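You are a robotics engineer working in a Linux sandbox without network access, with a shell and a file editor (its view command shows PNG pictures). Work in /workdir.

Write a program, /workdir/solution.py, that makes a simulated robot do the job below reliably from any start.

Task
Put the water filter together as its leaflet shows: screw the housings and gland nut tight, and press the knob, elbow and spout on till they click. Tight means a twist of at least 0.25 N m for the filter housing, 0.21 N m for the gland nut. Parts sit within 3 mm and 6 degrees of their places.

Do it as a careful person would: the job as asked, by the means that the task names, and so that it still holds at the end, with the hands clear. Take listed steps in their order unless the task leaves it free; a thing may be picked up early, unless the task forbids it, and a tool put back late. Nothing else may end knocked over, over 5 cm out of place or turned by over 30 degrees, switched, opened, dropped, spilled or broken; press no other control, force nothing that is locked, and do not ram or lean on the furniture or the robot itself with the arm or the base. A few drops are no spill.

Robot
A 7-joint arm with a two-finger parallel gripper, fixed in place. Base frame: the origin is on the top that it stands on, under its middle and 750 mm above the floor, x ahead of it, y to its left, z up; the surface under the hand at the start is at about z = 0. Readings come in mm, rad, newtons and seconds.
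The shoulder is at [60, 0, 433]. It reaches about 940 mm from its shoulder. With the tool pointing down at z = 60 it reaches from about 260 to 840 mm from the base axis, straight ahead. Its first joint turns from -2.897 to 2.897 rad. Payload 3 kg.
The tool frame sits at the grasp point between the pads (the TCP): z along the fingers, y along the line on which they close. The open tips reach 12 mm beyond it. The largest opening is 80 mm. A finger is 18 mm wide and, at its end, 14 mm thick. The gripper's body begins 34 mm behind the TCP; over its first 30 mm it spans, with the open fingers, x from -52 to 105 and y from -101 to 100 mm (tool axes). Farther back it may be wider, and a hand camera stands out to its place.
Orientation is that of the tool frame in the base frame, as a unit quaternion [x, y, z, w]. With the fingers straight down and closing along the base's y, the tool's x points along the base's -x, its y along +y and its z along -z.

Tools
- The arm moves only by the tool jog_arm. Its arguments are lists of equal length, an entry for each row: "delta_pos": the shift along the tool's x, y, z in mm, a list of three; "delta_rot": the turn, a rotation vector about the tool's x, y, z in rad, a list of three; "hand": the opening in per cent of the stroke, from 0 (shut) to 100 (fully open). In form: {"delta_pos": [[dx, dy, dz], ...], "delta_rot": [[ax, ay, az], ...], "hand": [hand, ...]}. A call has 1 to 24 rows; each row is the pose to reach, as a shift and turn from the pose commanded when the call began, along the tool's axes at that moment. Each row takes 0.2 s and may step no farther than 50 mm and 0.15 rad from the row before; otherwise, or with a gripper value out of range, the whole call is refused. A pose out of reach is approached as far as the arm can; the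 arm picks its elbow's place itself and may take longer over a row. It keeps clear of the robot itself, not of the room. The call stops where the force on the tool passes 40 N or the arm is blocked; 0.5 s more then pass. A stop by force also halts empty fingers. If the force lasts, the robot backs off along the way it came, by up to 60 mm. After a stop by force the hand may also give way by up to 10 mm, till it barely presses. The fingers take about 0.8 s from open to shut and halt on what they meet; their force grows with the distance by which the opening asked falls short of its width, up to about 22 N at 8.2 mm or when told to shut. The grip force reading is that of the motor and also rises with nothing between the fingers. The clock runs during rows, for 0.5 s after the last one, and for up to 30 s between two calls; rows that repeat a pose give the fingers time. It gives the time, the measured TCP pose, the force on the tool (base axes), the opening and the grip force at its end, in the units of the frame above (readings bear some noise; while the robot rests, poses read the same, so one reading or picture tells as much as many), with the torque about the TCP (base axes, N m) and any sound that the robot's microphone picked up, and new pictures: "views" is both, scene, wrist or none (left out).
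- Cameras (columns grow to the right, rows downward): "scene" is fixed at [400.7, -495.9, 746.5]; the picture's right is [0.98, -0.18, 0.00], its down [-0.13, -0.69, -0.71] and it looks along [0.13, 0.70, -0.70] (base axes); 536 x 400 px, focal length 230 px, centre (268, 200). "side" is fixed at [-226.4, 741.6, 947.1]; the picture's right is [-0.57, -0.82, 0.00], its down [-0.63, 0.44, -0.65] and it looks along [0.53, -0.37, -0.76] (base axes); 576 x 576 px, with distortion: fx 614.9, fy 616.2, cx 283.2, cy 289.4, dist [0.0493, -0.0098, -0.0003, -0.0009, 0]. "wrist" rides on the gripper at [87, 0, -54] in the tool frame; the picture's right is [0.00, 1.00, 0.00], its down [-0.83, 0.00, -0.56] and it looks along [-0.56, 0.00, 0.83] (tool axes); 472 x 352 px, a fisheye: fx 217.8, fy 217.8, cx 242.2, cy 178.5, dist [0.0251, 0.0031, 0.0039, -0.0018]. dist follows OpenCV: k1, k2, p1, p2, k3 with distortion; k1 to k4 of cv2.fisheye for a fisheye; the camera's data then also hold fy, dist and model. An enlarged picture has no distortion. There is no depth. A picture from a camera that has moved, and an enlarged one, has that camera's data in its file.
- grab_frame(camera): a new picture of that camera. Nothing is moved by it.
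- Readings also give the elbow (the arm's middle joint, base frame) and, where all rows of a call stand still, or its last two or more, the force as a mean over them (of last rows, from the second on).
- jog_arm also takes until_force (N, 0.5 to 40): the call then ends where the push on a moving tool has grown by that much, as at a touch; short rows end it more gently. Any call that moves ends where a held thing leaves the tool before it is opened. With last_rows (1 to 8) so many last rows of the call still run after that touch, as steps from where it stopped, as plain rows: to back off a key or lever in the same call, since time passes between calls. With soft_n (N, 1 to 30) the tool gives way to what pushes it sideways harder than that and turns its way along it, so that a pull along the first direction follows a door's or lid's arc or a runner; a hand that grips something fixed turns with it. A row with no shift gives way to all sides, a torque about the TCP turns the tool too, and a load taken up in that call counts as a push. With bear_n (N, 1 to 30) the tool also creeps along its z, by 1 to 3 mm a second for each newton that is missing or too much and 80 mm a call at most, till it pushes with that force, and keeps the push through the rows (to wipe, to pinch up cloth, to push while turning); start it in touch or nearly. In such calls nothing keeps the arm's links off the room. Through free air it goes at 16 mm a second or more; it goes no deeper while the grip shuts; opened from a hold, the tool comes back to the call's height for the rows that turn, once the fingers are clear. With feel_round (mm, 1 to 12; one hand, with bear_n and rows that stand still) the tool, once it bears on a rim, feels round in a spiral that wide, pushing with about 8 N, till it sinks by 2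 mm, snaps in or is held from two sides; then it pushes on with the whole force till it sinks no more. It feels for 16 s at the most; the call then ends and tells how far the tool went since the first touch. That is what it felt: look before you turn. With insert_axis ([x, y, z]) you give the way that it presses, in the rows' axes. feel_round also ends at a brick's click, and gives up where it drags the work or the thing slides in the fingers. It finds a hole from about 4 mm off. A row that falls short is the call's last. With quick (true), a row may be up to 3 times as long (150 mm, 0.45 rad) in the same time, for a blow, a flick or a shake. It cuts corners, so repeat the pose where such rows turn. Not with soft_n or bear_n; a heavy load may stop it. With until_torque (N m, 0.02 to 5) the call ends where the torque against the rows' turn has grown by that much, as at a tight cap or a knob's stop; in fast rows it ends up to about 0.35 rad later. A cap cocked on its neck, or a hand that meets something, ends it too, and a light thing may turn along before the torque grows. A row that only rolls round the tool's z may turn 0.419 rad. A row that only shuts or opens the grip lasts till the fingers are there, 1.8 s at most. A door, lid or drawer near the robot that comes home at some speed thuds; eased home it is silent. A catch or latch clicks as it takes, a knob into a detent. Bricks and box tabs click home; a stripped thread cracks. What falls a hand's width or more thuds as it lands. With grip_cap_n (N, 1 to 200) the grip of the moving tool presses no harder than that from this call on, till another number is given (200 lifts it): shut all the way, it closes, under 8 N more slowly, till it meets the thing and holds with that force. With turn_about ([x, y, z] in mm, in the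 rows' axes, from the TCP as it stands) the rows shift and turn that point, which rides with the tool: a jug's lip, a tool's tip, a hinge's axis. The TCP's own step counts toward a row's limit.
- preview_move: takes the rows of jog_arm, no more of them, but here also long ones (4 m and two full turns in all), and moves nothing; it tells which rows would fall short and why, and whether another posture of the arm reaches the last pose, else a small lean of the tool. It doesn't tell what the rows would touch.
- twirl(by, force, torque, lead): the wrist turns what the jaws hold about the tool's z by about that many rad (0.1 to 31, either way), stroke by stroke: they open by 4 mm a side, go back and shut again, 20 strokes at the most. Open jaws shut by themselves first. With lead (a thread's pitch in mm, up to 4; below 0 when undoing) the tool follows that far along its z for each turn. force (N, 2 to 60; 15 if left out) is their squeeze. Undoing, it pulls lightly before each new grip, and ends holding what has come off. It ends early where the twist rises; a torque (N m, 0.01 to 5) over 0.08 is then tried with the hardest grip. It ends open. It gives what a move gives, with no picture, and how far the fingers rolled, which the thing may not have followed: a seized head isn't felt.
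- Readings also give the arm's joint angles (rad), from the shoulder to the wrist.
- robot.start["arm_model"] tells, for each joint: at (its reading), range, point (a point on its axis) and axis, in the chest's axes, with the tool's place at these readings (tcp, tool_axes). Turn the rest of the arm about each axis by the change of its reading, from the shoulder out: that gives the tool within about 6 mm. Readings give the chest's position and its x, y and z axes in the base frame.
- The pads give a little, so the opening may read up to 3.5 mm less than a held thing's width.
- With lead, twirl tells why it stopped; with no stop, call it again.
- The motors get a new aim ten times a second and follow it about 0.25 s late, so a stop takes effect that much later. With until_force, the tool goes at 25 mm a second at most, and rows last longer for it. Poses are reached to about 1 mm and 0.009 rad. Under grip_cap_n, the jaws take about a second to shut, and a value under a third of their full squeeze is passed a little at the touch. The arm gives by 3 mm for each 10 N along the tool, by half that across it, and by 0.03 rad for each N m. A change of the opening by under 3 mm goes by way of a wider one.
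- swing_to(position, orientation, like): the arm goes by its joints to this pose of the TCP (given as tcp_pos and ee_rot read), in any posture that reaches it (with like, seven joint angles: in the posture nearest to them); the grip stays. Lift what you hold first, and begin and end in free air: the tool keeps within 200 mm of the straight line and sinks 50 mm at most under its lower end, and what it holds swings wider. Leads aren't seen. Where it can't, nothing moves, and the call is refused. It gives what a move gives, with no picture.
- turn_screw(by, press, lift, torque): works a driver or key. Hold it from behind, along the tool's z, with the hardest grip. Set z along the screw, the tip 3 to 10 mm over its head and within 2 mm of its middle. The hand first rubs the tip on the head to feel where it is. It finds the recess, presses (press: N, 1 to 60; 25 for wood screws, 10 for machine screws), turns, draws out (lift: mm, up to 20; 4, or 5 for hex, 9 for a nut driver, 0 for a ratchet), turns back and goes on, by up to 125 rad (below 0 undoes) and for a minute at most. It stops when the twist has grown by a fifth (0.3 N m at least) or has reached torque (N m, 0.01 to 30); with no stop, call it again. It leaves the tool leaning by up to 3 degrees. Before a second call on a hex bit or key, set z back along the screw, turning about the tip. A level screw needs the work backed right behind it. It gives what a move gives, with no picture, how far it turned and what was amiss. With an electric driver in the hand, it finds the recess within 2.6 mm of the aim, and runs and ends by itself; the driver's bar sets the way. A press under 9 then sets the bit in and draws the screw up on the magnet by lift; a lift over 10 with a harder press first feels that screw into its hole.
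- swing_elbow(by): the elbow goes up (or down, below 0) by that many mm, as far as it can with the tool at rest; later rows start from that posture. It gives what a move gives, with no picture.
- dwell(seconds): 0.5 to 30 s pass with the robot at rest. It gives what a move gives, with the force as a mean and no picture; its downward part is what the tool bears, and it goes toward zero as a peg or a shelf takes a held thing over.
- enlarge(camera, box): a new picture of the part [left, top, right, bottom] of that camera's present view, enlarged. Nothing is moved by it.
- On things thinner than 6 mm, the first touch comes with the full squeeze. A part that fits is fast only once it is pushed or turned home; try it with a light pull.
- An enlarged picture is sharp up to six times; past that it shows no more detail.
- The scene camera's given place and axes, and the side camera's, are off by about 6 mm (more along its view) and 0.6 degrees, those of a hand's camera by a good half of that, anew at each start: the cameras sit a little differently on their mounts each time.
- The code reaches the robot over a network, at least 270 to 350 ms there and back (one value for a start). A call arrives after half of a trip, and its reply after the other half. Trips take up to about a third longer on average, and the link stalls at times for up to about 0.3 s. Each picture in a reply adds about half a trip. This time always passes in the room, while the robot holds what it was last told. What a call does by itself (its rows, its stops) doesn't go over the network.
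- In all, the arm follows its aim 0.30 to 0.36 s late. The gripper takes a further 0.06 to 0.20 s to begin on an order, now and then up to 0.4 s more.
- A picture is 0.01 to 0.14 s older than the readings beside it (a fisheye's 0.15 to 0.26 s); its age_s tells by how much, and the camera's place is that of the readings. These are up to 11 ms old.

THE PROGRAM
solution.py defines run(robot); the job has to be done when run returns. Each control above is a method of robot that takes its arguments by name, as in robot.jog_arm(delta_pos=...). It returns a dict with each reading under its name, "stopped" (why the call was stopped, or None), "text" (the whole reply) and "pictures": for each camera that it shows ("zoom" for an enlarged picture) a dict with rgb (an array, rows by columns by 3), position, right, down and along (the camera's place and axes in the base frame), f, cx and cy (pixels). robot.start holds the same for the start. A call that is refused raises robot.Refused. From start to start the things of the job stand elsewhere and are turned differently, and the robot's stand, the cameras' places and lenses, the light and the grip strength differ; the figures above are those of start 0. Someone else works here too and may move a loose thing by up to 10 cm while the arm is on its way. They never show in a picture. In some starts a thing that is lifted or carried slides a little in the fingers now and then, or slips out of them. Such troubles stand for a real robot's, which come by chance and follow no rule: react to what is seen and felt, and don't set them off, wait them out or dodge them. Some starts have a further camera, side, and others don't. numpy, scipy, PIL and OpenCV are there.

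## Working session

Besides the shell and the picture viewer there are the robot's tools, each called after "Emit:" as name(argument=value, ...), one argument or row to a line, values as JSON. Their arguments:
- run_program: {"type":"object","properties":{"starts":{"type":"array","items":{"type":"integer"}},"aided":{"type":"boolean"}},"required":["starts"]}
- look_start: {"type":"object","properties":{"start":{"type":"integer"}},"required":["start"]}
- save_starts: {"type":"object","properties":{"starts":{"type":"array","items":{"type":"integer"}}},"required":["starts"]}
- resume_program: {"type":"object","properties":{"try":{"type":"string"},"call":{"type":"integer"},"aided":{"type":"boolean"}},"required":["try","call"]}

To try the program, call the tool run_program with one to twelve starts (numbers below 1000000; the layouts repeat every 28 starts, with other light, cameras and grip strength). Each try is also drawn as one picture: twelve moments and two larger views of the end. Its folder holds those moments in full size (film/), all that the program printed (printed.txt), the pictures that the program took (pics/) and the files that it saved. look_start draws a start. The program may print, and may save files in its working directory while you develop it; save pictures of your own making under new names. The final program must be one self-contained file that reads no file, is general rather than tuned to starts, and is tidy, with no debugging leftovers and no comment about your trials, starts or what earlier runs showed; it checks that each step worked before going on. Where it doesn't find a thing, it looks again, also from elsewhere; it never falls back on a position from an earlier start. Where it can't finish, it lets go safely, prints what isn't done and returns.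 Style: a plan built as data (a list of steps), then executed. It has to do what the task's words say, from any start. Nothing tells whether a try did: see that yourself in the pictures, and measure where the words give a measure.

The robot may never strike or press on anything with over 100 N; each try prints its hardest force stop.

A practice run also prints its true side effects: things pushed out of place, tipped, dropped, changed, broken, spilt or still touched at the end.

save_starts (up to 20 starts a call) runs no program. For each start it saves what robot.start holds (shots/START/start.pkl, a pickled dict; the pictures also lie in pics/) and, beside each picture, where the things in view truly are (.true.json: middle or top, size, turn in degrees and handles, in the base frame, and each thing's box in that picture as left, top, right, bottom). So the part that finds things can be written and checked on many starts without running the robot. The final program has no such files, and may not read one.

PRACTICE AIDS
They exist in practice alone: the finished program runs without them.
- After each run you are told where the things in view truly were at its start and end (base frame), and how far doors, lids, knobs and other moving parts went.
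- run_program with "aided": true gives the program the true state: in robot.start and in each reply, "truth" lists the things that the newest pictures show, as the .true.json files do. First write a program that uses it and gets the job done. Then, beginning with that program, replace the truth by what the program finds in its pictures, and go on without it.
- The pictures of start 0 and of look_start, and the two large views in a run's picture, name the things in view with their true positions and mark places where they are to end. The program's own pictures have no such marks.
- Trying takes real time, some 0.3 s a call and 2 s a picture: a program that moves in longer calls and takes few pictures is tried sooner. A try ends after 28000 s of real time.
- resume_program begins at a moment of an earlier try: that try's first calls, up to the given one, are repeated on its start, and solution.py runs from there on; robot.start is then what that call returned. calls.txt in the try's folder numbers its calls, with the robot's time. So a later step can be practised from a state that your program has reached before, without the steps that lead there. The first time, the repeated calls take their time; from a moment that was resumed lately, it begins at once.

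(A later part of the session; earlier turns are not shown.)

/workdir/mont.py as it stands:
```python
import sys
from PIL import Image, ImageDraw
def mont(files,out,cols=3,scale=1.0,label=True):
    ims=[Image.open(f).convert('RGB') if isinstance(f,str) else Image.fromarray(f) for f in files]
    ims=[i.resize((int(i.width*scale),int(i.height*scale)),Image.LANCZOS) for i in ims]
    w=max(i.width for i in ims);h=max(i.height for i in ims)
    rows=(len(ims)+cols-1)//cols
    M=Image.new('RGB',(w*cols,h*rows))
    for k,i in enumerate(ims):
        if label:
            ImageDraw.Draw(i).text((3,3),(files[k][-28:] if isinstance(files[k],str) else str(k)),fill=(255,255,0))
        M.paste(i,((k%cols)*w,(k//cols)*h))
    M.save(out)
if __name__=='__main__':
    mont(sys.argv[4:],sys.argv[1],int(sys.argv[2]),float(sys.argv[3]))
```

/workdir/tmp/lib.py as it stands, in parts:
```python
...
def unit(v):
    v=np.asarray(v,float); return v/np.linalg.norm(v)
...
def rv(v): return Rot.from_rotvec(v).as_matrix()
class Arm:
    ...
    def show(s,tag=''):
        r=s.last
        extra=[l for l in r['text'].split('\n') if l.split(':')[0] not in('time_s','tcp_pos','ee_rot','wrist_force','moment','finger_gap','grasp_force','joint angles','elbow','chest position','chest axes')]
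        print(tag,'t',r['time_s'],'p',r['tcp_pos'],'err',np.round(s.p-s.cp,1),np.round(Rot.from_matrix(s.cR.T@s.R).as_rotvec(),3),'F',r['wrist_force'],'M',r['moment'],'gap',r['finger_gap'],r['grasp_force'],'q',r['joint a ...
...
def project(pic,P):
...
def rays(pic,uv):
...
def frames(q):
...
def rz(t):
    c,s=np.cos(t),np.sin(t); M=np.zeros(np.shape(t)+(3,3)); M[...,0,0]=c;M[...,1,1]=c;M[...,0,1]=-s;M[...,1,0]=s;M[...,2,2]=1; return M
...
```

Emit:
run_program(
  starts=[0],
  aided=true,
)

```text
start 0: the program ran to its end; ended at 60 s after 47 calls; force stops 0; side effects: none; picture: runs/006_start0/film.png
truly, at the start (base frame, mm): seal ring middle [287.0, -13.0, 20.0], turned -103.0 degrees; white cartridge middle [64.0, 453.0, 43.0], turned -124.0 degrees; seal ring middle [270.0, -91.0, 20.0], turned -103.0 degrees; black cartridge middle [326.0, 598.0, 43.0], turned 14.0 degrees; seal ring middle [252.0, -169.0, 20.0], turned -103.0 degrees; orange cartridge middle [382.0, 427.0, 43.0], turned 23.0 degrees; valve spindle middle [168.0, -245.0, 22.0], turned -122.0 degrees; filter housing middle [237.0, 677.0, 60.0], turned -158.0 degrees; filter housing middle [347.0, 518.0, 60.0], turned 32.0 degrees; filter housing middle [353.0, 683.0, 60.0], turned 45.0 degrees; gland nut middle [90.0, -143.0, 7.0], turned 77.0 degrees; valve knob middle [377.0, -195.0, 20.0], turned 86.0 degrees; swivel spout middle [421.0, -169.0, 86.0], turned 167.0 degrees; inlet elbow middle [378.0, -60.0, 18.0], turned -39.0 degrees; water filter leaflet middle [538.0, 275.0, 133.0], turned -90.0 degrees; filter base middle [265.0, 260.0, 32.0], turned -90.0 degrees
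truly, at the end (base frame, mm): seal ring middle [287.0, -13.0, 20.0], turned -103.0 degrees; white cartridge middle [64.0, 453.0, 43.0], turned -124.0 degrees; seal ring middle [270.0, -91.0, 20.0], turned -103.0 degrees; black cartridge middle [326.0, 598.0, 43.0], turned 14.0 degrees; seal ring middle [252.0, -169.0, 20.0], turned -103.0 degrees; orange cartridge middle [382.0, 427.0, 43.0], turned 23.0 degrees; valve spindle middle [168.0, -245.0, 22.0], turned -122.0 degrees; filter housing middle [237.0, 677.0, 60.0], turned -158.0 degrees; filter housing middle [347.0, 518.0, 60.0], turned 32.0 degrees; filter housing middle [353.0, 683.0, 60.0], turned 45.0 degrees; gland nut middle [90.0, -143.0, 7.0], turned 77.0 degrees; valve knob middle [377.0, -195.0, 20.0], turned 86.0 degrees; swivel spout middle [421.0, -169.0, 86.0], turned 167.0 degrees; inlet elbow middle [378.0, -60.0, 18.0], turned -39.0 degrees; filter base middle [265.0, 260.0, 32.0], turned -90.0 degrees; water filter leaflet middle [538.0, 275.0, 133.0], turned -90.0 degrees
```

```bash
cd /workdir; d=$(ls -d runs/* | tail -1); cut -c1-110 $d/out.txt;  python3 mont.py tmp/a.png 6 0.7 $d/pics/*zoom.png
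```

```text
start t 0.0 p [486.0, 192.5, 377.7] err [0. 0. 0.] [0. 0. 0.] F [-0.1, 0.9, -0.4] M [-0.02, -0.01, -0.01] gap 
swing t 1.8 p [230.6, 259.9, 332.3] err [-0.6 -0.1 -0.2] [-0.002  0.    -0.   ] F [-0.1, -0.3, 0.3] M [-0.02, 
dwell t 3.7 p [231.0, 260.0, 332.4] err [-0.2  0.  -0.1] [-0.002  0.    -0.   ] F [0.4, -0.4, 0.0] M [0.01, 0.
swing t 8.4 p [264.9, 123.1, 322.2] err [ 0.  -0.2 -0.2] [ 0.004 -0.002 -0.001] F [0.8, -0.8, 0.0] M [0.02, -0
dwell t 10.3 p [264.9, 123.1, 322.1] err [ 0.  -0.2 -0.3] [ 0.    -0.001  0.001] F [0.9, 0.0, -0.3] M [-0.01, 
swing t 14.8 p [348.2, 259.9, 322.2] err [ 0.   0.  -0.1] [ 0.    -0.002 -0.002] F [-0.9, -0.3, -0.1] M [-0.01
dwell t 16.6 p [348.2, 259.7, 322.2] err [ 0.  -0.2 -0.1] [ 0.002 -0.002  0.001] F [1.4, 0.7, 0.0] M [-0.01, 0
swing t 21.4 p [264.9, 397.0, 322.4] err [ 0.   0.3 -0. ] [-0.     0.002  0.001] F [0.5, -0.3, -0.2] M [0.0, -
dwell t 23.2 p [265.1, 396.6, 322.5] err [ 0.2 -0.1  0.1] [-0.     0.002  0.001] F [-0.3, -0.2, -0.2] M [-0.02
dwell t 26.7 p [265.1, 396.7, 322.5] err [ 0.2 -0.   0.1] [-0.     0.002  0.001] F [-0.2, 0.2, 0.0] M [-0.01, 
dwell t 30.1 p [265.1, 396.7, 322.6] err [ 0.2 -0.   0.2] [-0.     0.002  0.001] F [-0.1, 0.4, 1.1] M [0.01, 0
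swing t 34.9 p [340.1, 93.9, 341.5] err [-0.4 -0.5 -0.1] [-0.001 -0.002  0.002] F [0.5, -0.7, -0.1] M [0.01, 0
dwell t 36.8 p [340.1, 94.3, 341.5] err [-0.4 -0.1 -0.1] [-0.002 -0.003  0.002] F [0.4, -0.6, -0.2] M [-0.01, 
swing t 46.5 p [240.1, 292.5, 341.2] err [ 0.3 -0.3 -0.4] [0.003 0.    0.002] F [0.0, 0.3, -0.1] M [-0.04, -0.
dwell t 48.3 p [240.0, 292.7, 341.3] err [ 0.2 -0.1 -0.3] [0.002 0.    0.001] F [0.5, 0.0, -0.7] M [-0.02, -0.
```

View /workdir/tmp/a.png

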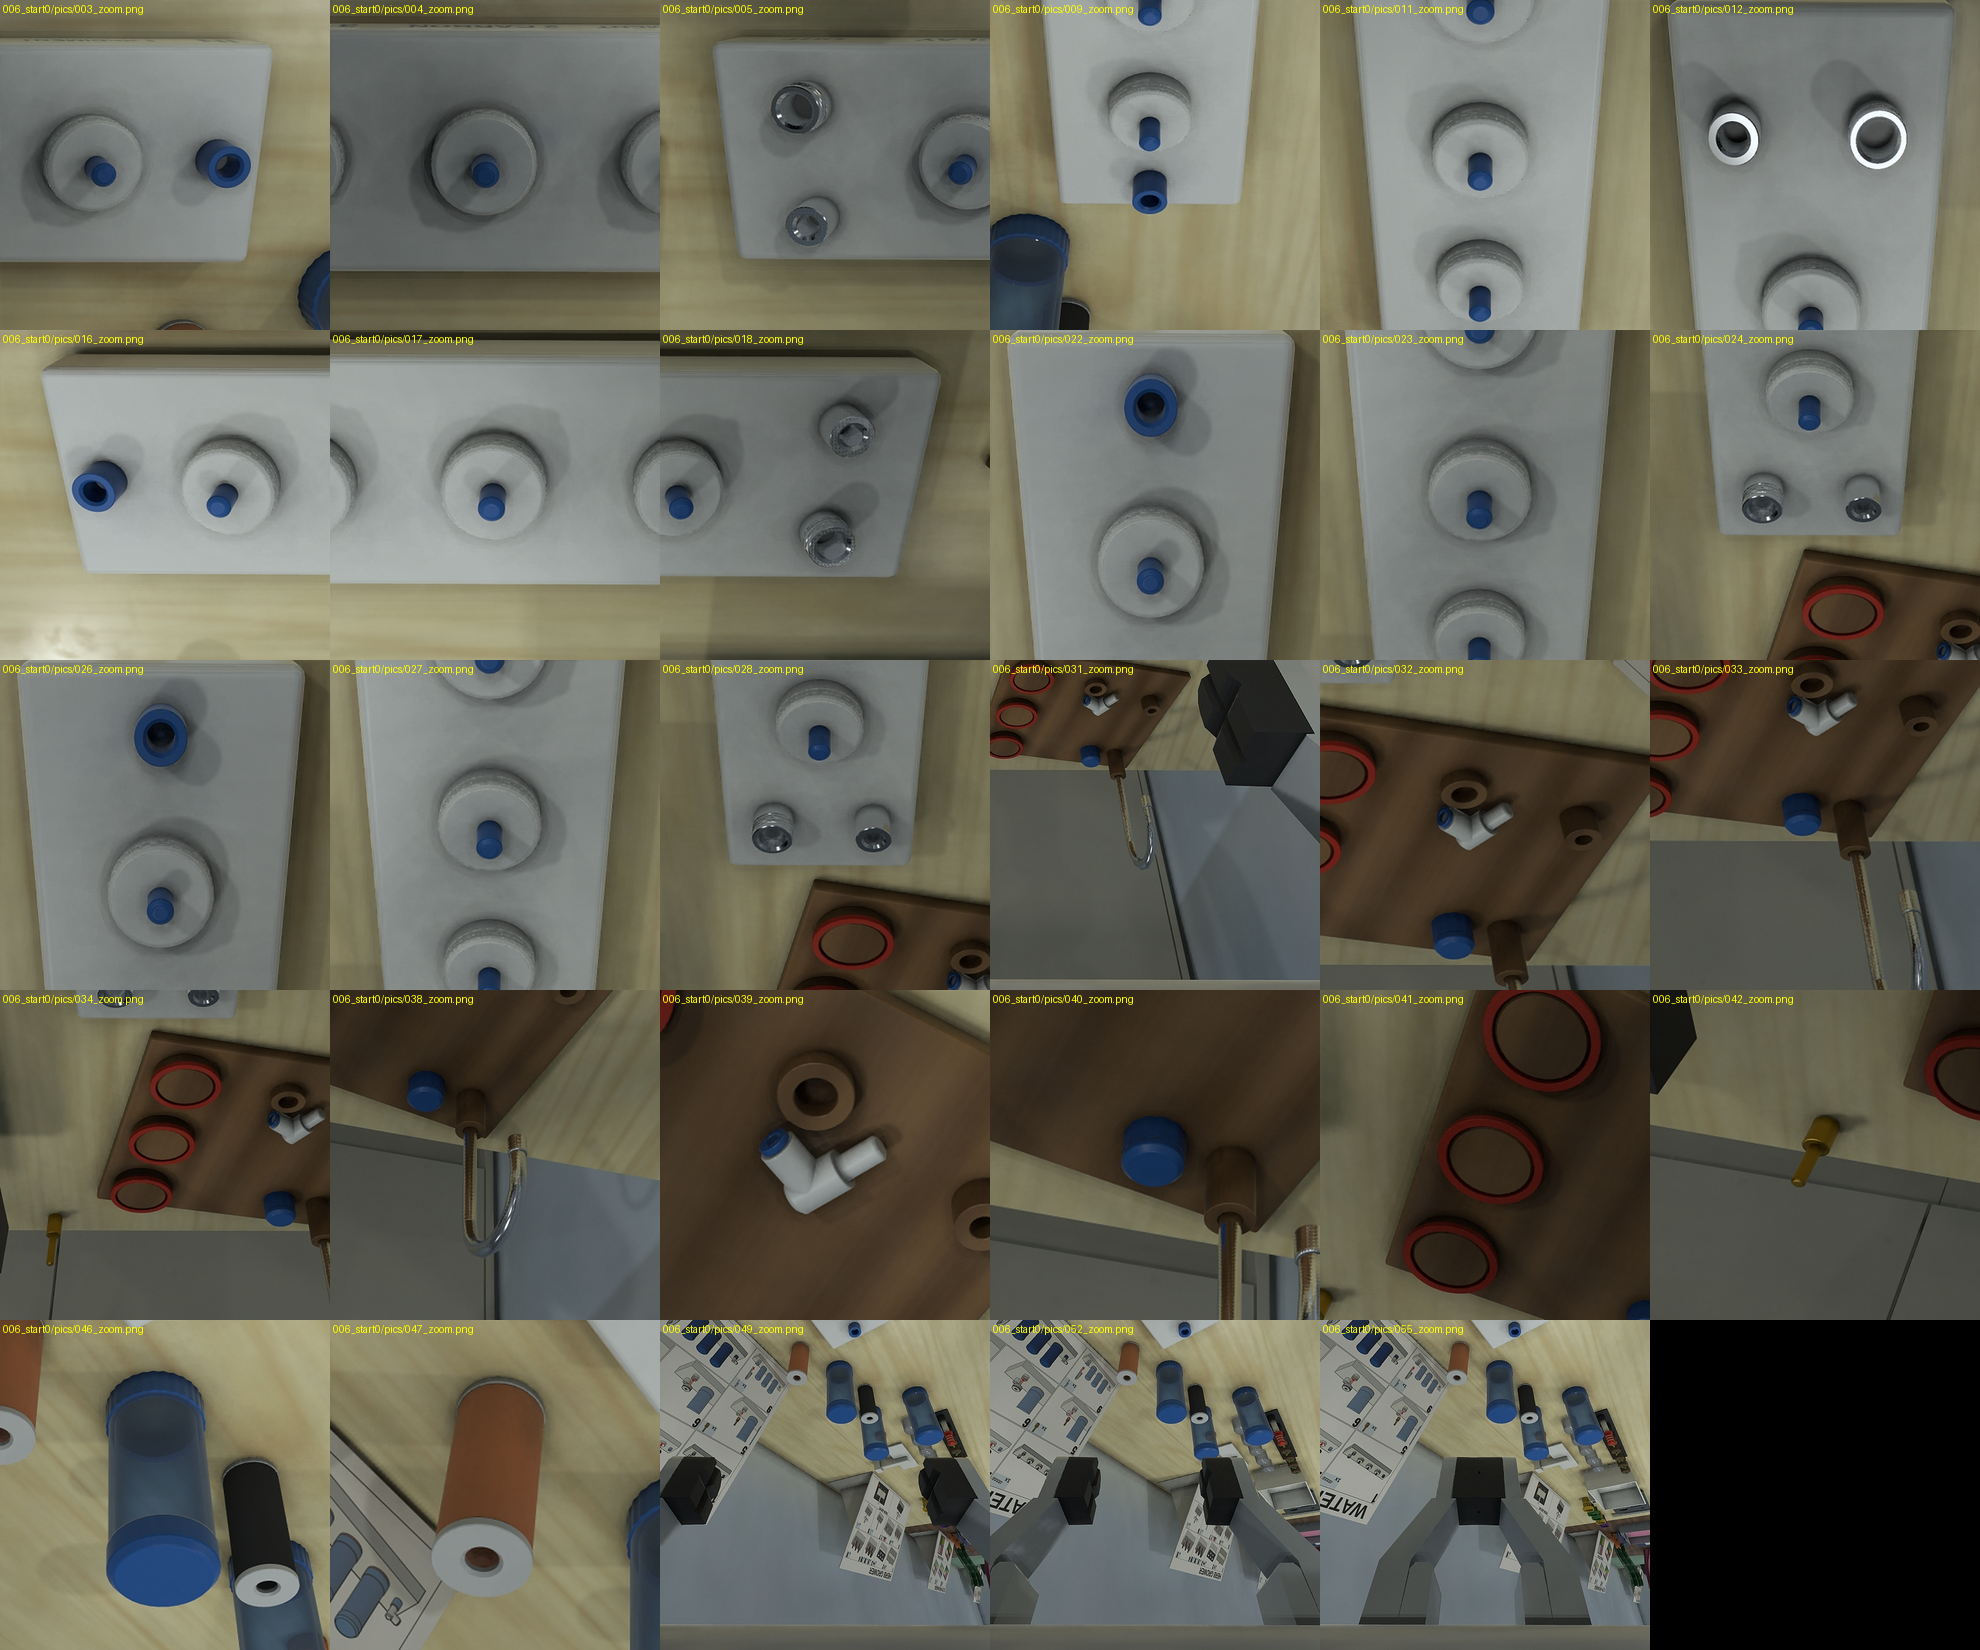

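```bash
cd /workdir; cat > dev/meas.py <<'E'
import sys; sys.path.insert(0,'/workdir/tmp'); sys.path.insert(0,'/workdir')
from lib import *
from scipy.optimize import least_squares
from mont import mont
np.set_printoptions(precision=2,suppress=True,linewidth=200)
def fixed(pic,m):
    A=np.array([pic['right'],pic['down'],pic['along']],float); o=dict(pic)
    o['position']=pic['position']+A.T@m[:3]; A2=rv(np.array(m[3:])/1000).T@A
    o['right'],o['down'],o['along']=A2; return o
def feat(rgb):
    I=cv2.GaussianBlur(rgb.astype(np.float32),(0,0),1.0); S=I.sum(-1)+30
    return np.dstack([S/np.median(S)*0.4,3*(I[...,0]-I[...,2])/S,3*(I[...,0]-I[...,1])/S]).astype(np.float32)
def cyl(x,y,z0,z1,r,fl='tbs'): return (np.array([x,y,z0],float),np.array([x,y,z1],float),r,fl)
def hits(C,P,eye,eps=0.3):
    out=np.zeros(len(P),bool); D=eye-P
    for a,b,r,fl in C:
        L=np.linalg.norm(b-a)
        if L<2*eps or 'h' in fl: continue
        ax=(b-a)/L; h=(P-a)@ax; dh=D@ax+1e-9; p=P-a-h[:,None]*ax; d=D-dh[:,None]*ax
        A=(d*d).sum(1)+1e-9; B=(p*d).sum(1); disc=B*B-A*((p*p).sum(1)-(r-eps)**2); s=np.sqrt(np.maximum(disc,0))
        t0,t1=(eps-h)/dh,(L-eps-h)/dh
        out|=(disc>0)&(np.maximum(np.maximum((-B-s)/A,np.minimum(t0,t1)),0)<np.minimum((-B+s)/A,np.maximum(t0,t1)))
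    return out
def samples(C,eye,n=48):
    P=[];T=[]
    for a,b,r,fl in C:
        if 'l' in fl:
            t=np.linspace(.05,.95,30)[:,None]; P.append(a+(b-a)*t); T.append(np.tile(unit(b-a),(30,1))); continue
        ax=unit(b-a); e=eye-a; e=e-(e@ax)*ax; D=np.linalg.norm(e); u=e/D; v=np.cross(ax,u)
        t=np.linspace(0,2*math.pi,n,endpoint=False)[:,None]
        for k,c in(('b',a),('t',b)):
            if k in fl: P.append(c+r*(np.cos(t)*u+np.sin(t)*v)); T.append(-np.sin(t)*u+np.cos(t)*v)
        if 's' in fl:
            c=min(r/D,1); t=np.linspace(.1,.9,8)[:,None]
            for sg in(-1,1): P.append(a+(b-a)*t+r*(c*u+sg*math.sqrt(1-c*c)*v)); T.append(np.tile(ax,(8,1)))
    return np.concatenate(P),np.concatenate(T)
def measure(views,model,x0,free,ws=(20,12,8,5,3,3),draw=None,percam=False):
    names=list(x0); x=np.array([x0[k] for k in names],float); fi=[names.index(k) for k in free]
    F=[feat(v['rgb']) for v in views]
    def pts(x,i):
        d=dict(zip(names,x)); v=fixed(views[i],[d['m%d'%k] for k in range(6)]); C,R,t=model(d)
        eye=R.T@(v['position']-t); P,T=samples(C,eye); return v,C,eye,P,P@R.T+t,T@R.T
    for w in ws:
        obs=[]
        for i in range(len(views)):
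            v,C,eye,P,W,T=pts(x,i); vis=~hits([c for c in C if 'l' not in c[3]],P,eye); uv=project(v,W); t=project(v,W+T*.1)-uv; n=np.stack([t[:,1],-t[:,0]],1); n/=np.linalg.norm(n,axis=1)[:,None]
            vis&=(uv>w+2).all(1)&(uv<v['rgb'].shape[0]-w-2).all(1)
            s=np.arange(-w-1,w+2); q=(uv[:,None]+n[:,None]*s[:,None]-0.5).astype(np.float32)
            pr=cv2.remap(F[i],q[...,0],q[...,1],cv2.INTER_LINEAR); g=np.linalg.norm(pr[:,2:]-pr[:,:-2],axis=-1)
            k=np.clip((g*np.exp(-(s[1:-1]/w)**2)).argmax(1),1,2*w-1); j=np.arange(len(k)); a,b,c=g[j,k-1],g[j,k],g[j,k+1]
            off=k-w+np.clip(0.5*(a-c)/np.minimum(a-2*b+c,-1e-6),-1,1)
            obs.append((vis,uv+n*off[:,None],n,np.minimum(b/.08,1)))
        def res(y,split=False):
            z=x.copy(); z[fi]=y; o=[]
            for i,(vis,u,n,wt) in enumerate(obs):
                v,_,_,_,W,_=pts(z,i); o.append((((project(v,W)-u)*n).sum(1)*wt)[vis])
            return o if split else np.concatenate(o)
        x[fi]=least_squares(res,x[fi],loss='cauchy',f_scale=w/4,max_nfev=8,diff_step=None).x
    print('med res',[round(float(np.median(abs(r))),2) if len(r) else None for r in res(x[fi],True)])
    if draw:
        ims=[]
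        for i in range(len(views)):
            v,C,eye,P,W,T=pts(x,i); im=cv2.resize(v['rgb'],None,fx=2,fy=2,interpolation=cv2.INTER_CUBIC)
            for u in project(v,W)[~hits([c for c in C if 'l' not in c[3]],P,eye)]*2: cv2.circle(im,(int(u[0]),int(u[1])),1,(255,255,0),-1)
            ims.append(im)
        mont([ims[i] for i in draw],'/workdir/tmp/a.png',min(len(draw),3),0.7)
    return dict(zip(names,x))
def show(d): print({k:round(float(v),2) for k,v in d.items()})
E
cat > tmp/m1.py <<'E'
import sys; sys.path.insert(0,'/workdir/dev')
from meas import *
L=pickle.load(open('/workdir/runs/006_start0/log.pkl','rb')); V=[l[0] for l in L[:12]]
def base(d):
    C=[]
    for u in (d['u1'],d['u2'],d['u3']):
        C+= [cyl(u,0,d['top'],d['bz'],d['br'],'t'),cyl(u,0,d['bz'],d['pz']-1.5,d['pr'],'bs'),cyl(u,0,d['pz']-1.5,d['pz'],d['pr']-1.5,'t')]
    C+=[cyl(d['ui'],0,d['top'],d['iz'],d['ir'],'tbs'),cyl(d['ui'],0,d['iz']-1,d['iz'],d['ih'],'th')]
    C+=[cyl(d['uv'],d['vv'],d['top'],d['vz'],d['vr'],'t'),cyl(d['uv'],d['vv'],d['vz']-1,d['vz'],d['vh'],'th')]
    C+=[cyl(d['us'],d['vs'],d['top'],d['sz'],d['sr'],'t'),cyl(d['us'],d['vs'],d['sz']-1,d['sz'],d['sh'],'th')]
    return C,rz(np.radians(d['yaw'])),np.array([d['x'],d['y'],0])
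x=dict(x=265,y=260,yaw=-90,top=32,u1=-100,u2=-20,u3=60,bz=44,br=23,pz=64,pr=5.5,ui=-160,iz=50,ir=10.5,ih=6.5,uv=140,vv=-28,vz=52,vr=11,vh=9,us=140,vs=28,sz=52,sr=10,sh=7,m0=0,m1=0,m2=0,m3=0,m4=0,m5=0)
import itertools
# rough triangulation of hand-picked points
def tri(obs):
    A=np.zeros((3,3));b=np.zeros(3)
    for i,uv in obs:
        d=rays(V[i],np.array(uv)/0.7); M=np.eye(3)-np.outer(d,d); A+=M; b+=M@V[i]['position']
    p=np.linalg.solve(A,b); return np.array([260-p[1],p[0]-265,p[2]])
print('pin1',tri([(0,(103,174)),(3,(159,141)),(6,(219,174)),(9,(160,252))]))
print('pin2',tri([(1,(155,175)),(4,(160,179)),(7,(161,178)),(10,(159,186))]))
print('pin3',tri([(2,(300,173)),(8,(20,173)),(11,(159,89))]))
print('inlet',tri([(0,(229,166)),(3,(160,201)),(6,(96,162)),(9,(161,77))]))
print('valve',tri([(2,(134,109)),(5,(228,139)),(8,(172,214)),(11,(112,178))]))
print('spout',tri([(2,(146,227)),(5,(83,139)),(8,(192,107)),(11,(214,179))]))
E
python3 tmp/m1.py
```

```text
pin1 [-103.      0.06   58.17]
pin2 [-18.33  -0.68  58.39]
pin3 [67.47 -1.83 55.71]
inlet [-167.35    0.05   43.49]
valve [145.55 -28.57  45.56]
spout [145.52  29.38  46.98]
```

```bash
cd /workdir; cat >> tmp/m1.py <<'E'
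O=[[(0,(103,174)),(3,(159,141)),(6,(219,174)),(9,(160,252))],[(1,(155,175)),(4,(160,179)),(7,(161,178)),(10,(159,186))],[(2,(300,173)),(8,(20,173)),(11,(159,89))],[(0,(229,166)),(3,(160,201)),(6,(96,162)),(9,(161,77))],[(2,(134,109)),(5,(228,139)),(8,(172,214)),(11,(112,178))],[(2,(146,227)),(5,(83,139)),(8,(192,107)),(11,(214,179))]]
def res(y):
    P=y[6:].reshape(-1,3); o=[y[:6]*0.1,(P[:3,2]-64)*5]
    for p,ob in zip(P,O):
        for i,uv in ob: o.append(project(fixed(V[i],y[:6]),np.array([265+p[1],260-p[0],p[2]]))-np.array(uv)/.7)
    return np.concatenate(o)
r=least_squares(res,np.r_[np.zeros(6),np.array([tri(o) for o in O]).ravel()]); print(r.x[:6],r.x[6:].reshape(-1,3),np.std(r.fun))
P=r.x[6:].reshape(-1,3)
x.update({'m%d'%k:r.x[k] for k in range(6)}); x.update(u1=P[0,0],u2=P[1,0],u3=P[2,0],ui=P[3,0],iz=P[3,2],uv=P[4,0],vv=P[4,1],vz=P[4,2],us=P[5,0],vs=P[5,1],sz=P[5,2])
free=[k for k in x if k not in('x','y','yaw','pz')]
x=measure(V,base,x,free,ws=(8,6,5,4,3,3),draw=[0,2,3,5,7,9]); show(x)
E
python3 tmp/m1.py
```

```text
pin1 [-103.      0.06   58.17]
pin2 [-18.33  -0.68  58.39]
pin3 [67.47 -1.83 55.71]
inlet [-167.35    0.05   43.49]
valve [145.55 -28.57  45.56]
spout [145.52  29.38  46.98]
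[ 2.06  0.89 -8.51 -4.77  2.06 -4.14] [[-104.04   -0.3    64.05]
 [ -18.51   -0.54   64.06]
 [  67.25    0.16   63.79]
 [-168.95   -0.58   49.54]
 [ 147.06  -27.69   51.69]
 [ 146.75   30.69   52.92]] 1.001939916184847
med res [0.7, 1.11, 0.86, 0.7, 0.79, 0.21, 0.49, 0.62, 0.66, 0.58, 0.78, 0.36]
{'x': 265.0, 'y': 260.0, 'yaw': -90.0, 'top': 33.77, 'u1': -106.81, 'u2': -18.91, 'u3': 69.19, 'bz': 48.44, 'br': 23.51, 'pz': 64.0, 'pr': 6.78, 'ui': -173.53, 'iz': 48.96, 'ir': 10.58, 'ih': 5.56, 'uv': 150.67, 'vv': -29.02, 'vz': 52.39, 'vr': 11.58, 'vh': 9.35, 'us': 150.91, 'vs': 30.97, 'sz': 52.33, 'sr': 10.25, 'sh': 7.25, 'm0': 2.57, 'm1': 0.63, 'm2': -18.61, 'm3': -3.31, 'm4': 0.36, 'm5': -1.57}
```

View /workdir/tmp/a.png

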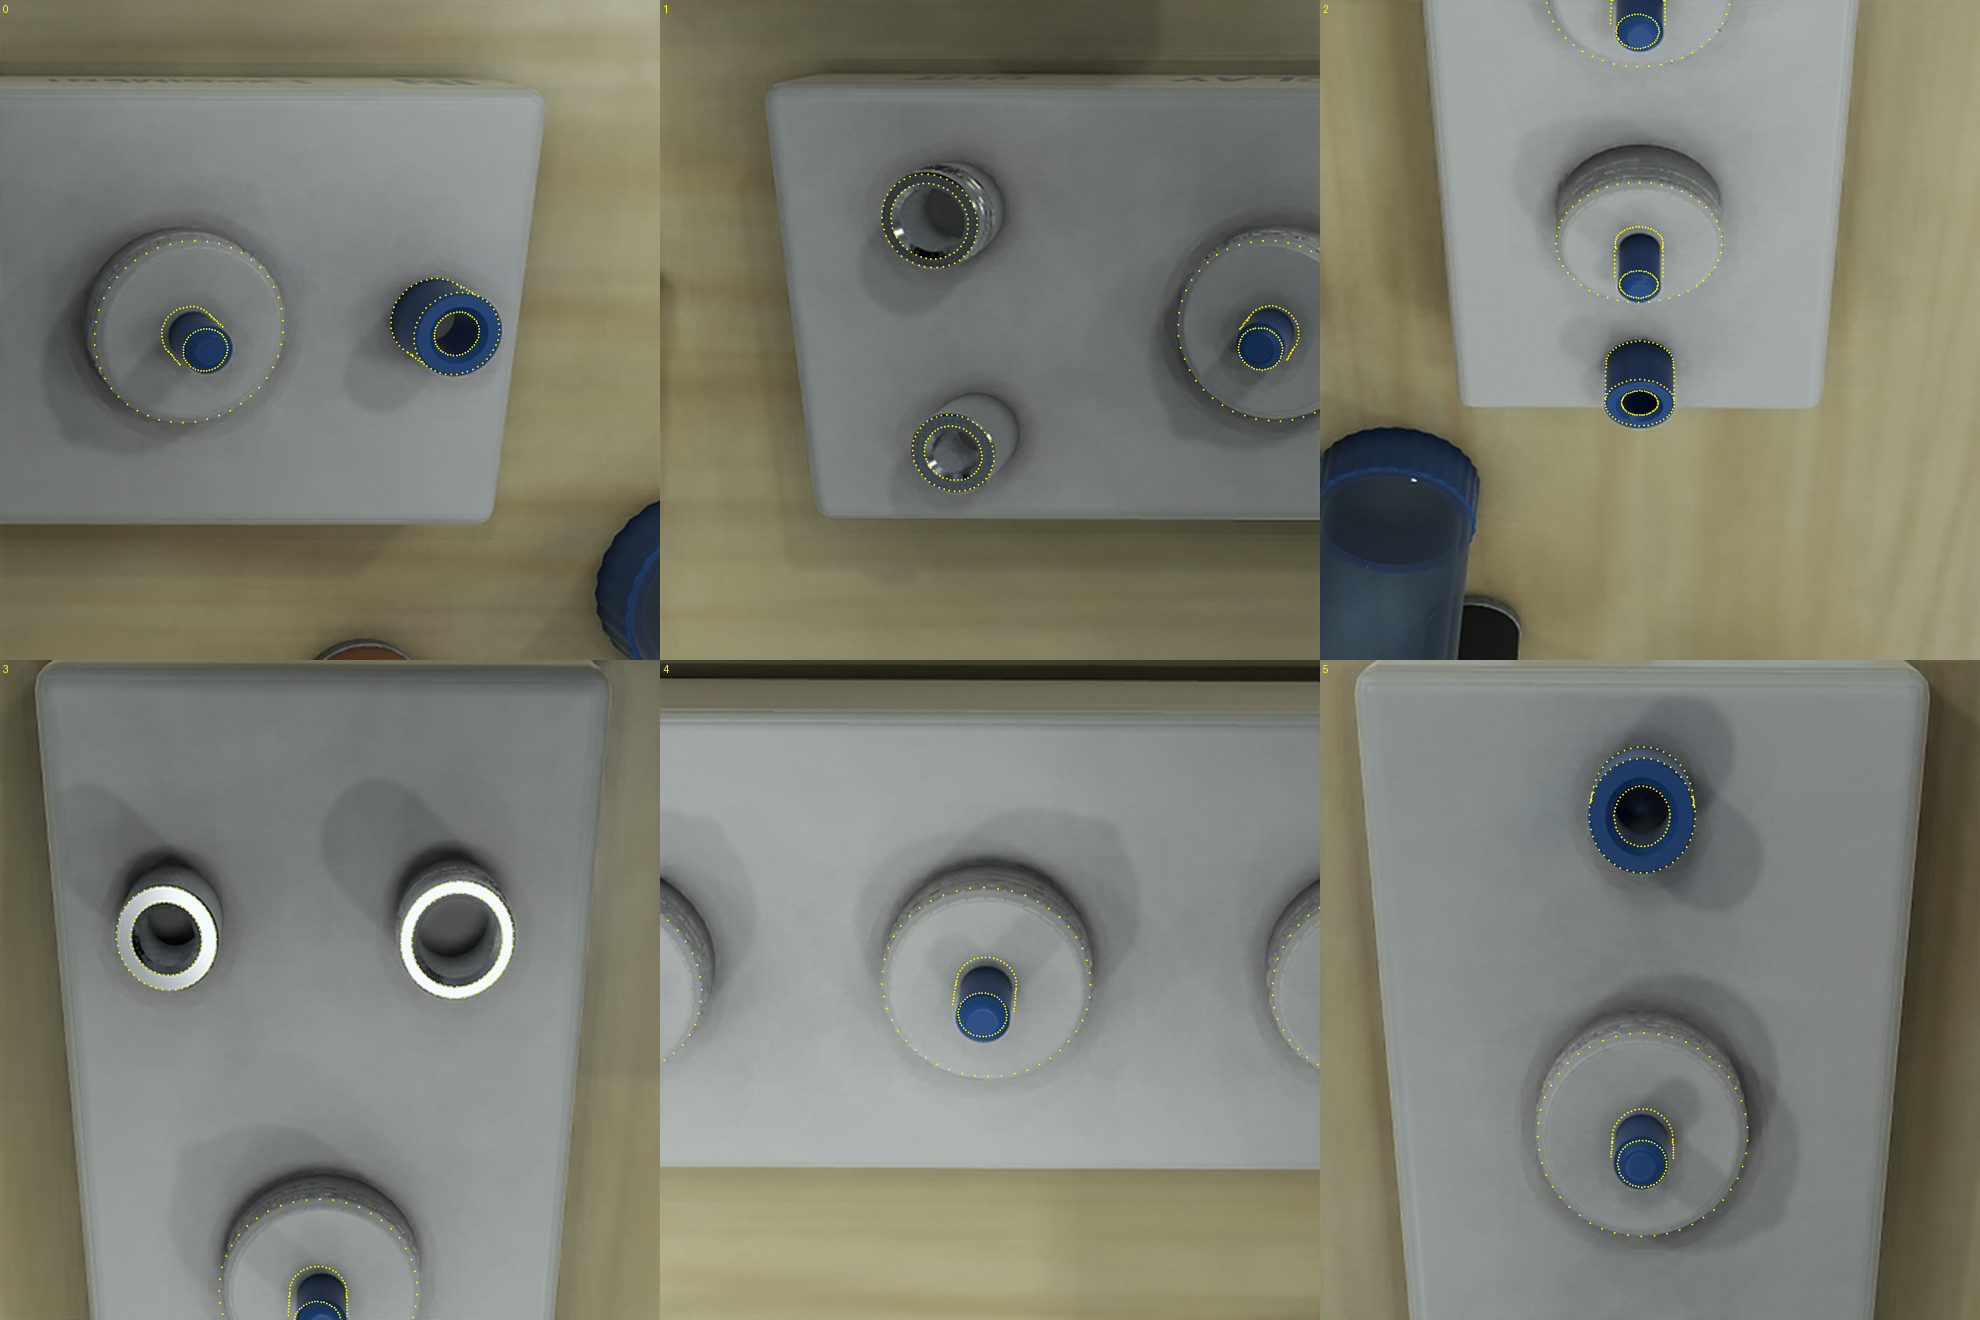

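```bash
cd /workdir; python3 - <<'E'
s=open('dev/meas.py').read()
s=s.replace("            for sg in(-1,1): P.append(a+(b-a)*t+r*(c*u+sg*math.sqrt(1-c*c)*v)); T.append(np.tile(ax,(8,1)))",
"""            if 'e' in fl: t=np.linspace(.05,.95,40)[:,None]
            for sg in(-1,1):
                o=r*(c*u+sg*math.sqrt(1-c*c)*v)
                if 'e' in fl and o[:2]@(a+b)[:2]<0: continue
                P.append(a+(b-a)*t+o); T.append(np.tile(ax,(len(t),1)))""")
s=s.replace("uv=project(v,W); t=","uv=project(v,W); vis&=keep(P,eye); t=").replace("def measure(views,model,x0,free,","def measure(views,model,x0,free,keep=lambda P,e:True,")
open('dev/meas.py','w').write(s)
s=open('tmp/m1.py').read()
s=s.replace("cyl(u,0,d['bz'],d['pz']-1.5,d['pr'],'bs'),cyl(u,0,d['pz']-1.5,d['pz'],d['pr']-1.5,'t')]","cyl(u,0,d['bz'],d['pz']-d['pc'],d['pr'],'tbs')]")
s=s.replace("    return C,rz(","""    a,b,z=185-d['er'],55-d['er'],d['top']-d['er']
    K=np.array([[a,b,z],[-a,b,z],[-a,-b,z],[a,-b,z]])
    C+=[(K[i],K[i-1],d['er'],'se') for i in range(4)]
    return C,rz(""").replace("pr=5.5","pr=5.5,pc=2,er=3").replace("bz=44","bz=46").replace("'pz')]","'pz','er','pc')]")
s=s.replace("x=measure(V,base,x,free,","""def keep(P,e):
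    far=P[:,:2]@[0,0]==0
    E=(abs(P[:,0])>180)|(abs(P[:,1])>50)
    out=np.where(abs(P[:,0])>180,e[0]*np.sign(P[:,0])<185,e[1]*np.sign(P[:,1])<55)
    return ~E|out
x=measure(V,base,x,free,keep=keep,""")
s=s.replace("print('pin","#print('pin")
open('tmp/m1.py','w').write(s)
E
python3 tmp/m1.py | tail -3
```

```text
 [ 146.75   30.69   52.92]] 1.001939916184847
med res [0.51, 1.27, 1.05, 0.71, 0.97, 0.18, 0.39, 0.63, 0.86, 0.46, 1.27, 0.47]
{'x': 265.0, 'y': 260.0, 'yaw': -90.0, 'top': 33.04, 'u1': -100.4, 'u2': -17.72, 'u3': 64.81, 'bz': 47.93, 'br': 22.1, 'pz': 64.0, 'pr': 5.23, 'pc': 2.0, 'er': 3.0, 'ui': -162.82, 'iz': 47.47, 'ir': 9.95, 'ih': 5.26, 'uv': 141.28, 'vv': -27.48, 'vz': 50.78, 'vr': 10.88, 'vh': 8.8, 'us': 141.56, 'vs': 28.93, 'sz': 50.75, 'sr': 9.62, 'sh': 6.81, 'm0': 2.7, 'm1': 1.65, 'm2': 7.35, 'm3': 0.61, 'm4': -0.49, 'm5': -0.83}
```

```bash
cd /workdir/tmp; python3 - <<'E'
from lib import *
import re
np.set_printoptions(precision=4,suppress=True,linewidth=200)
L=pickle.load(open('../runs/006_start0/log.pkl','rb'))
Q=[np.array(eval(re.search(r'q (\[.*?\])',l).group(1))) for l in open('../runs/006_start0/out.txt') if l.startswith('dwell')]
M=np.array([[0,1,0],unit([-.8273,0,-.5617]),unit([-.5617,0,.8273])]).T
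for z,p,R in L[:26]:
    A=np.array([z['right'],z['down'],z['along']]).T
    Rc=A@M.T
    F=min((frames(q)[-1] for q in Q),key=lambda F:np.linalg.norm(F[:3,3]-p))
    print(np.round(Rc.T@(z['position']-p),2),Rot.from_matrix(R.T@Rc).as_rotvec(),'FK',np.round(Rc.T@(z['position']-F[:3,3]),2),Rot.from_matrix(F[:3,:3].T@Rc).as_rotvec(),z['position'])
E
```

```text
[ 87.06   0.14 -53.23] [ 0.0003 -0.0003 -0.0003] FK [ 87.2    0.05 -52.9 ] [ 0.0022  0.0002 -0.0011] [166.3 260.  411.3]
[ 87.06   0.14 -53.23] [ 0.0003 -0.0003 -0.0003] FK [ 87.2    0.05 -52.9 ] [ 0.0022  0.0002 -0.0011] [166.3 260.  411.3]
[ 87.06   0.14 -53.23] [ 0.0003 -0.0003 -0.0002] FK [ 87.2    0.05 -52.9 ] [ 0.0022  0.0002 -0.001 ] [166.3 260.  411.3]
[ 86.69   0.4  -53.65] [-0.0003 -0.0011 -0.0012] FK [ 86.82   0.77 -53.33] [-0.0021  0.0003 -0.0017] [264.5  36.5 375.9]
[ 86.69   0.4  -53.65] [-0.0003 -0.0011 -0.0012] FK [ 86.82   0.77 -53.33] [-0.0021  0.0003 -0.0017] [264.5  36.5 375.9]
[ 86.69   0.4  -53.65] [-0.0003 -0.0011 -0.0012] FK [ 86.82   0.77 -53.33] [-0.0021  0.0003 -0.0017] [264.5  36.5 375.9]
[ 86.13   0.48 -53.73] [-0.0007 -0.0016 -0.0014] FK [ 86.26   0.74 -53.49] [-0.0006 -0.0009  0.0001] [424.9 259.1 388.7]
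[ 86.13   0.48 -53.73] [-0.0007 -0.0016 -0.0014] FK [ 86.26   0.74 -53.49] [-0.0006 -0.0009  0.0001] [424.9 259.1 388.7]
[ 86.13   0.47 -53.73] [-0.0007 -0.0016 -0.0014] FK [ 86.26   0.73 -53.49] [-0.0006 -0.0009  0.0001] [424.9 259.1 388.7]
[ 86.4   -0.61 -53.79] [ 0.0002 -0.002   0.    ] FK [ 86.82  -0.64 -54.04] [-0.0003 -0.0009 -0.0023] [264.5 482.8 376.6]
[ 86.4   -0.61 -53.79] [ 0.0002 -0.002  -0.    ] FK [ 86.82  -0.64 -54.04] [-0.0003 -0.0009 -0.0023] [264.5 482.8 376.6]
[ 86.4   -0.61 -53.79] [ 0.0002 -0.002  -0.    ] FK [ 86.82  -0.64 -54.04] [-0.0003 -0.0009 -0.0023] [264.5 482.8 376.6]
[ 86.3   -0.61 -53.79] [ 0.0002 -0.002   0.    ] FK [ 86.82  -0.64 -54.04] [-0.0003 -0.0009 -0.0023] [264.5 482.8 376.6]
[ 86.3   -0.61 -53.79] [ 0.0002 -0.002  -0.    ] FK [ 86.82  -0.64 -54.04] [-0.0003 -0.0009 -0.0023] [264.5 482.8 376.6]
[ 86.3   -0.61 -53.79] [ 0.0002 -0.002  -0.    ] FK [ 86.82  -0.64 -54.04] [-0.0003 -0.0009 -0.0023] [264.5 482.8 376.6]
[ 86.3   -0.61 -53.69] [ 0.0002 -0.002  -0.    ] FK [ 86.82  -0.64 -54.04] [-0.0003 -0.0009 -0.0023] [264.5 482.8 376.6]
[ 86.3   -0.61 -53.69] [ 0.0001 -0.002   0.    ] FK [ 86.82  -0.64 -54.04] [-0.0004 -0.0009 -0.0023] [264.5 482.8 376.6]
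[ 86.3   -0.61 -53.69] [ 0.0002 -0.002  -0.    ] FK [ 86.82  -0.64 -54.04] [-0.0003 -0.0009 -0.0023] [264.5 482.8 376.6]
[ 86.3   -0.61 -53.69] [ 0.0001 -0.002  -0.    ] FK [ 86.82  -0.63 -54.04] [-0.0004 -0.0009 -0.0023] [264.5 482.8 376.6]
[ 86.78  -0.18 -53.52] [ 0.0019 -0.0009 -0.0015] FK [ 86.82  -0.69 -53.43] [ 0.0007 -0.0014 -0.0016] [314.4 186.2 377.4]
[ 86.78  -0.17 -53.52] [ 0.0019 -0.0009 -0.0015] FK [ 86.82  -0.68 -53.43] [ 0.0007 -0.0014 -0.0017] [314.4 186.2 377.4]
[ 86.78  -0.17 -53.52] [ 0.0019 -0.0009 -0.0015] FK [ 86.82  -0.68 -53.43] [ 0.0007 -0.0014 -0.0017] [314.4 186.2 377.4]
[ 86.78  -0.17 -53.52] [ 0.0019 -0.0009 -0.0015] FK [ 86.82  -0.68 -53.43] [ 0.0007 -0.0014 -0.0017] [314.4 186.2 377.4]
[ 86.78  -0.17 -53.52] [ 0.0019 -0.0009 -0.0015] FK [ 86.82  -0.68 -53.43] [ 0.0007 -0.0014 -0.0017] [314.4 186.2 377.4]
[ 87.07   0.57 -53.43] [ 0.0006 -0.0001 -0.0009] FK [ 86.7    0.41 -53.85] [-0.0002 -0.001  -0.0012] [187.8 212.7 377.5]
[ 87.15   0.51 -53.45] [ 0.0006 -0.     -0.0009] FK [ 86.78   0.36 -53.87] [-0.0002 -0.001  -0.0012] [187.8 212.6 377.5]
```

View /workdir/tmp/a.png

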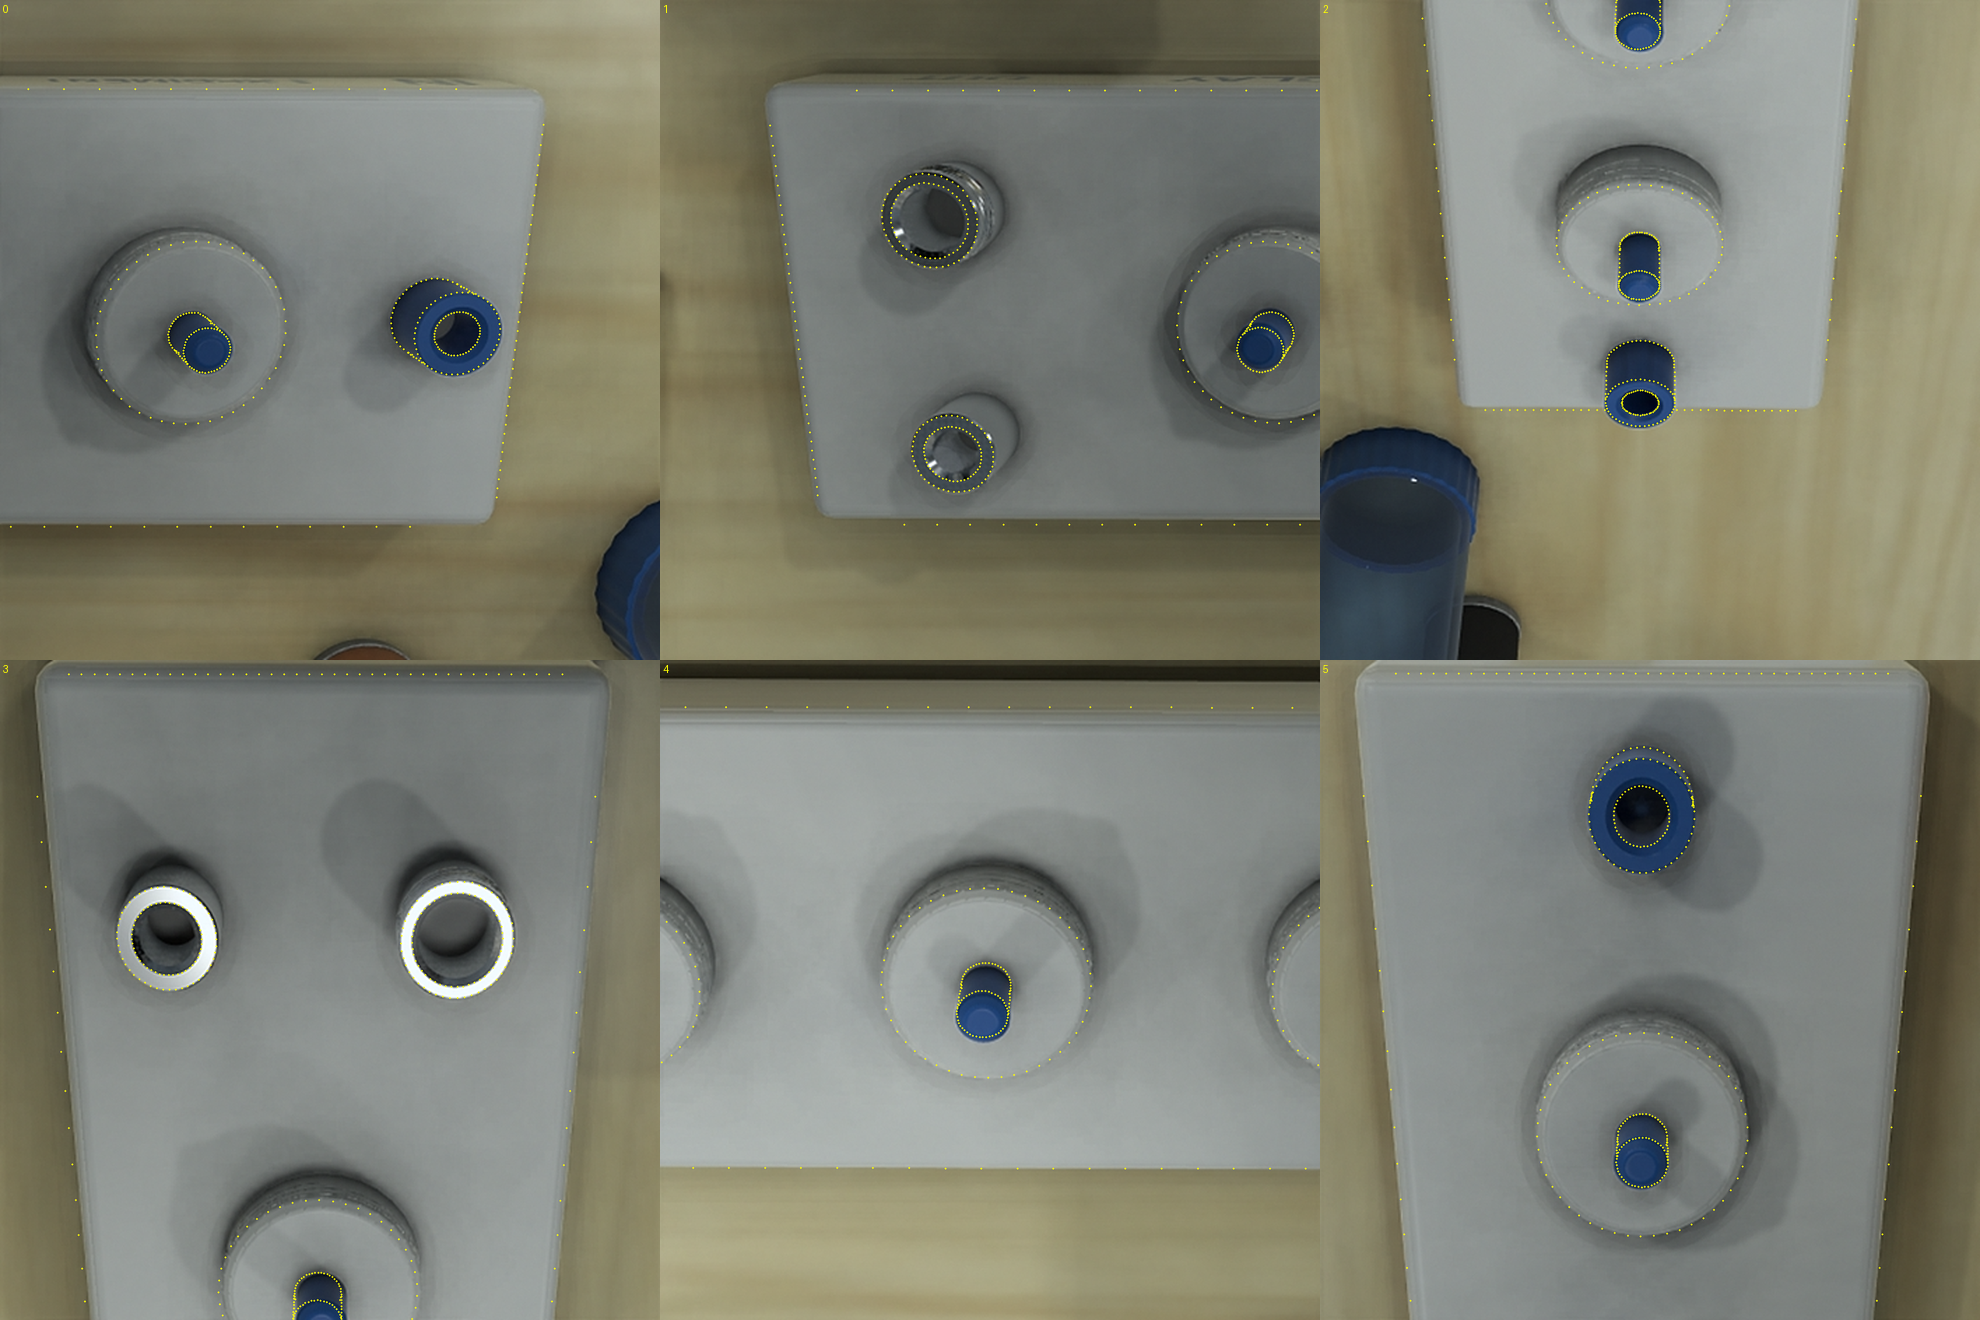

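```bash
cd /workdir; python3 - <<'E'
s=open('tmp/m1.py').read()
s=s.replace("not in('x','y','yaw','pz','er','pc')","not in('pz','er')").replace("ws=(8,6,5,4,3,3)","ws=(8,8,6,5,4,3,3,3)")
s=s.replace("d['pr'],'tbs')]","d['pr'],'tbs'),cyl(u,0,d['pz']-d['pc'],d['pz'],d['pr2'],'t')]").replace("pc=2,","pc=2,pr2=3,")
open('tmp/m1.py','w').write(s)
E
python3 tmp/m1.py | tail -2
```

```text
med res [0.78, 0.49, 0.72, 0.58, 0.37, 0.18, 0.47, 0.32, 0.38, 0.41, 0.47, 0.3]
{'x': 264.37, 'y': 259.65, 'yaw': -89.52, 'top': 34.41, 'u1': -100.58, 'u2': -18.04, 'u3': 64.37, 'bz': 50.47, 'br': 22.15, 'pz': 64.0, 'pr': 5.29, 'pc': 0.3, 'pr2': 5.37, 'er': 3.0, 'ui': -162.9, 'iz': 49.2, 'ir': 9.91, 'ih': 5.2, 'uv': 140.88, 'vv': -26.12, 'vz': 52.43, 'vr': 10.88, 'vh': 8.77, 'us': 140.85, 'vs': 30.14, 'sz': 52.33, 'sr': 9.62, 'sh': 6.78, 'm0': 0.56, 'm1': 1.85, 'm2': 6.78, 'm3': -0.99, 'm4': 5.1, 'm5': -12.83}
```

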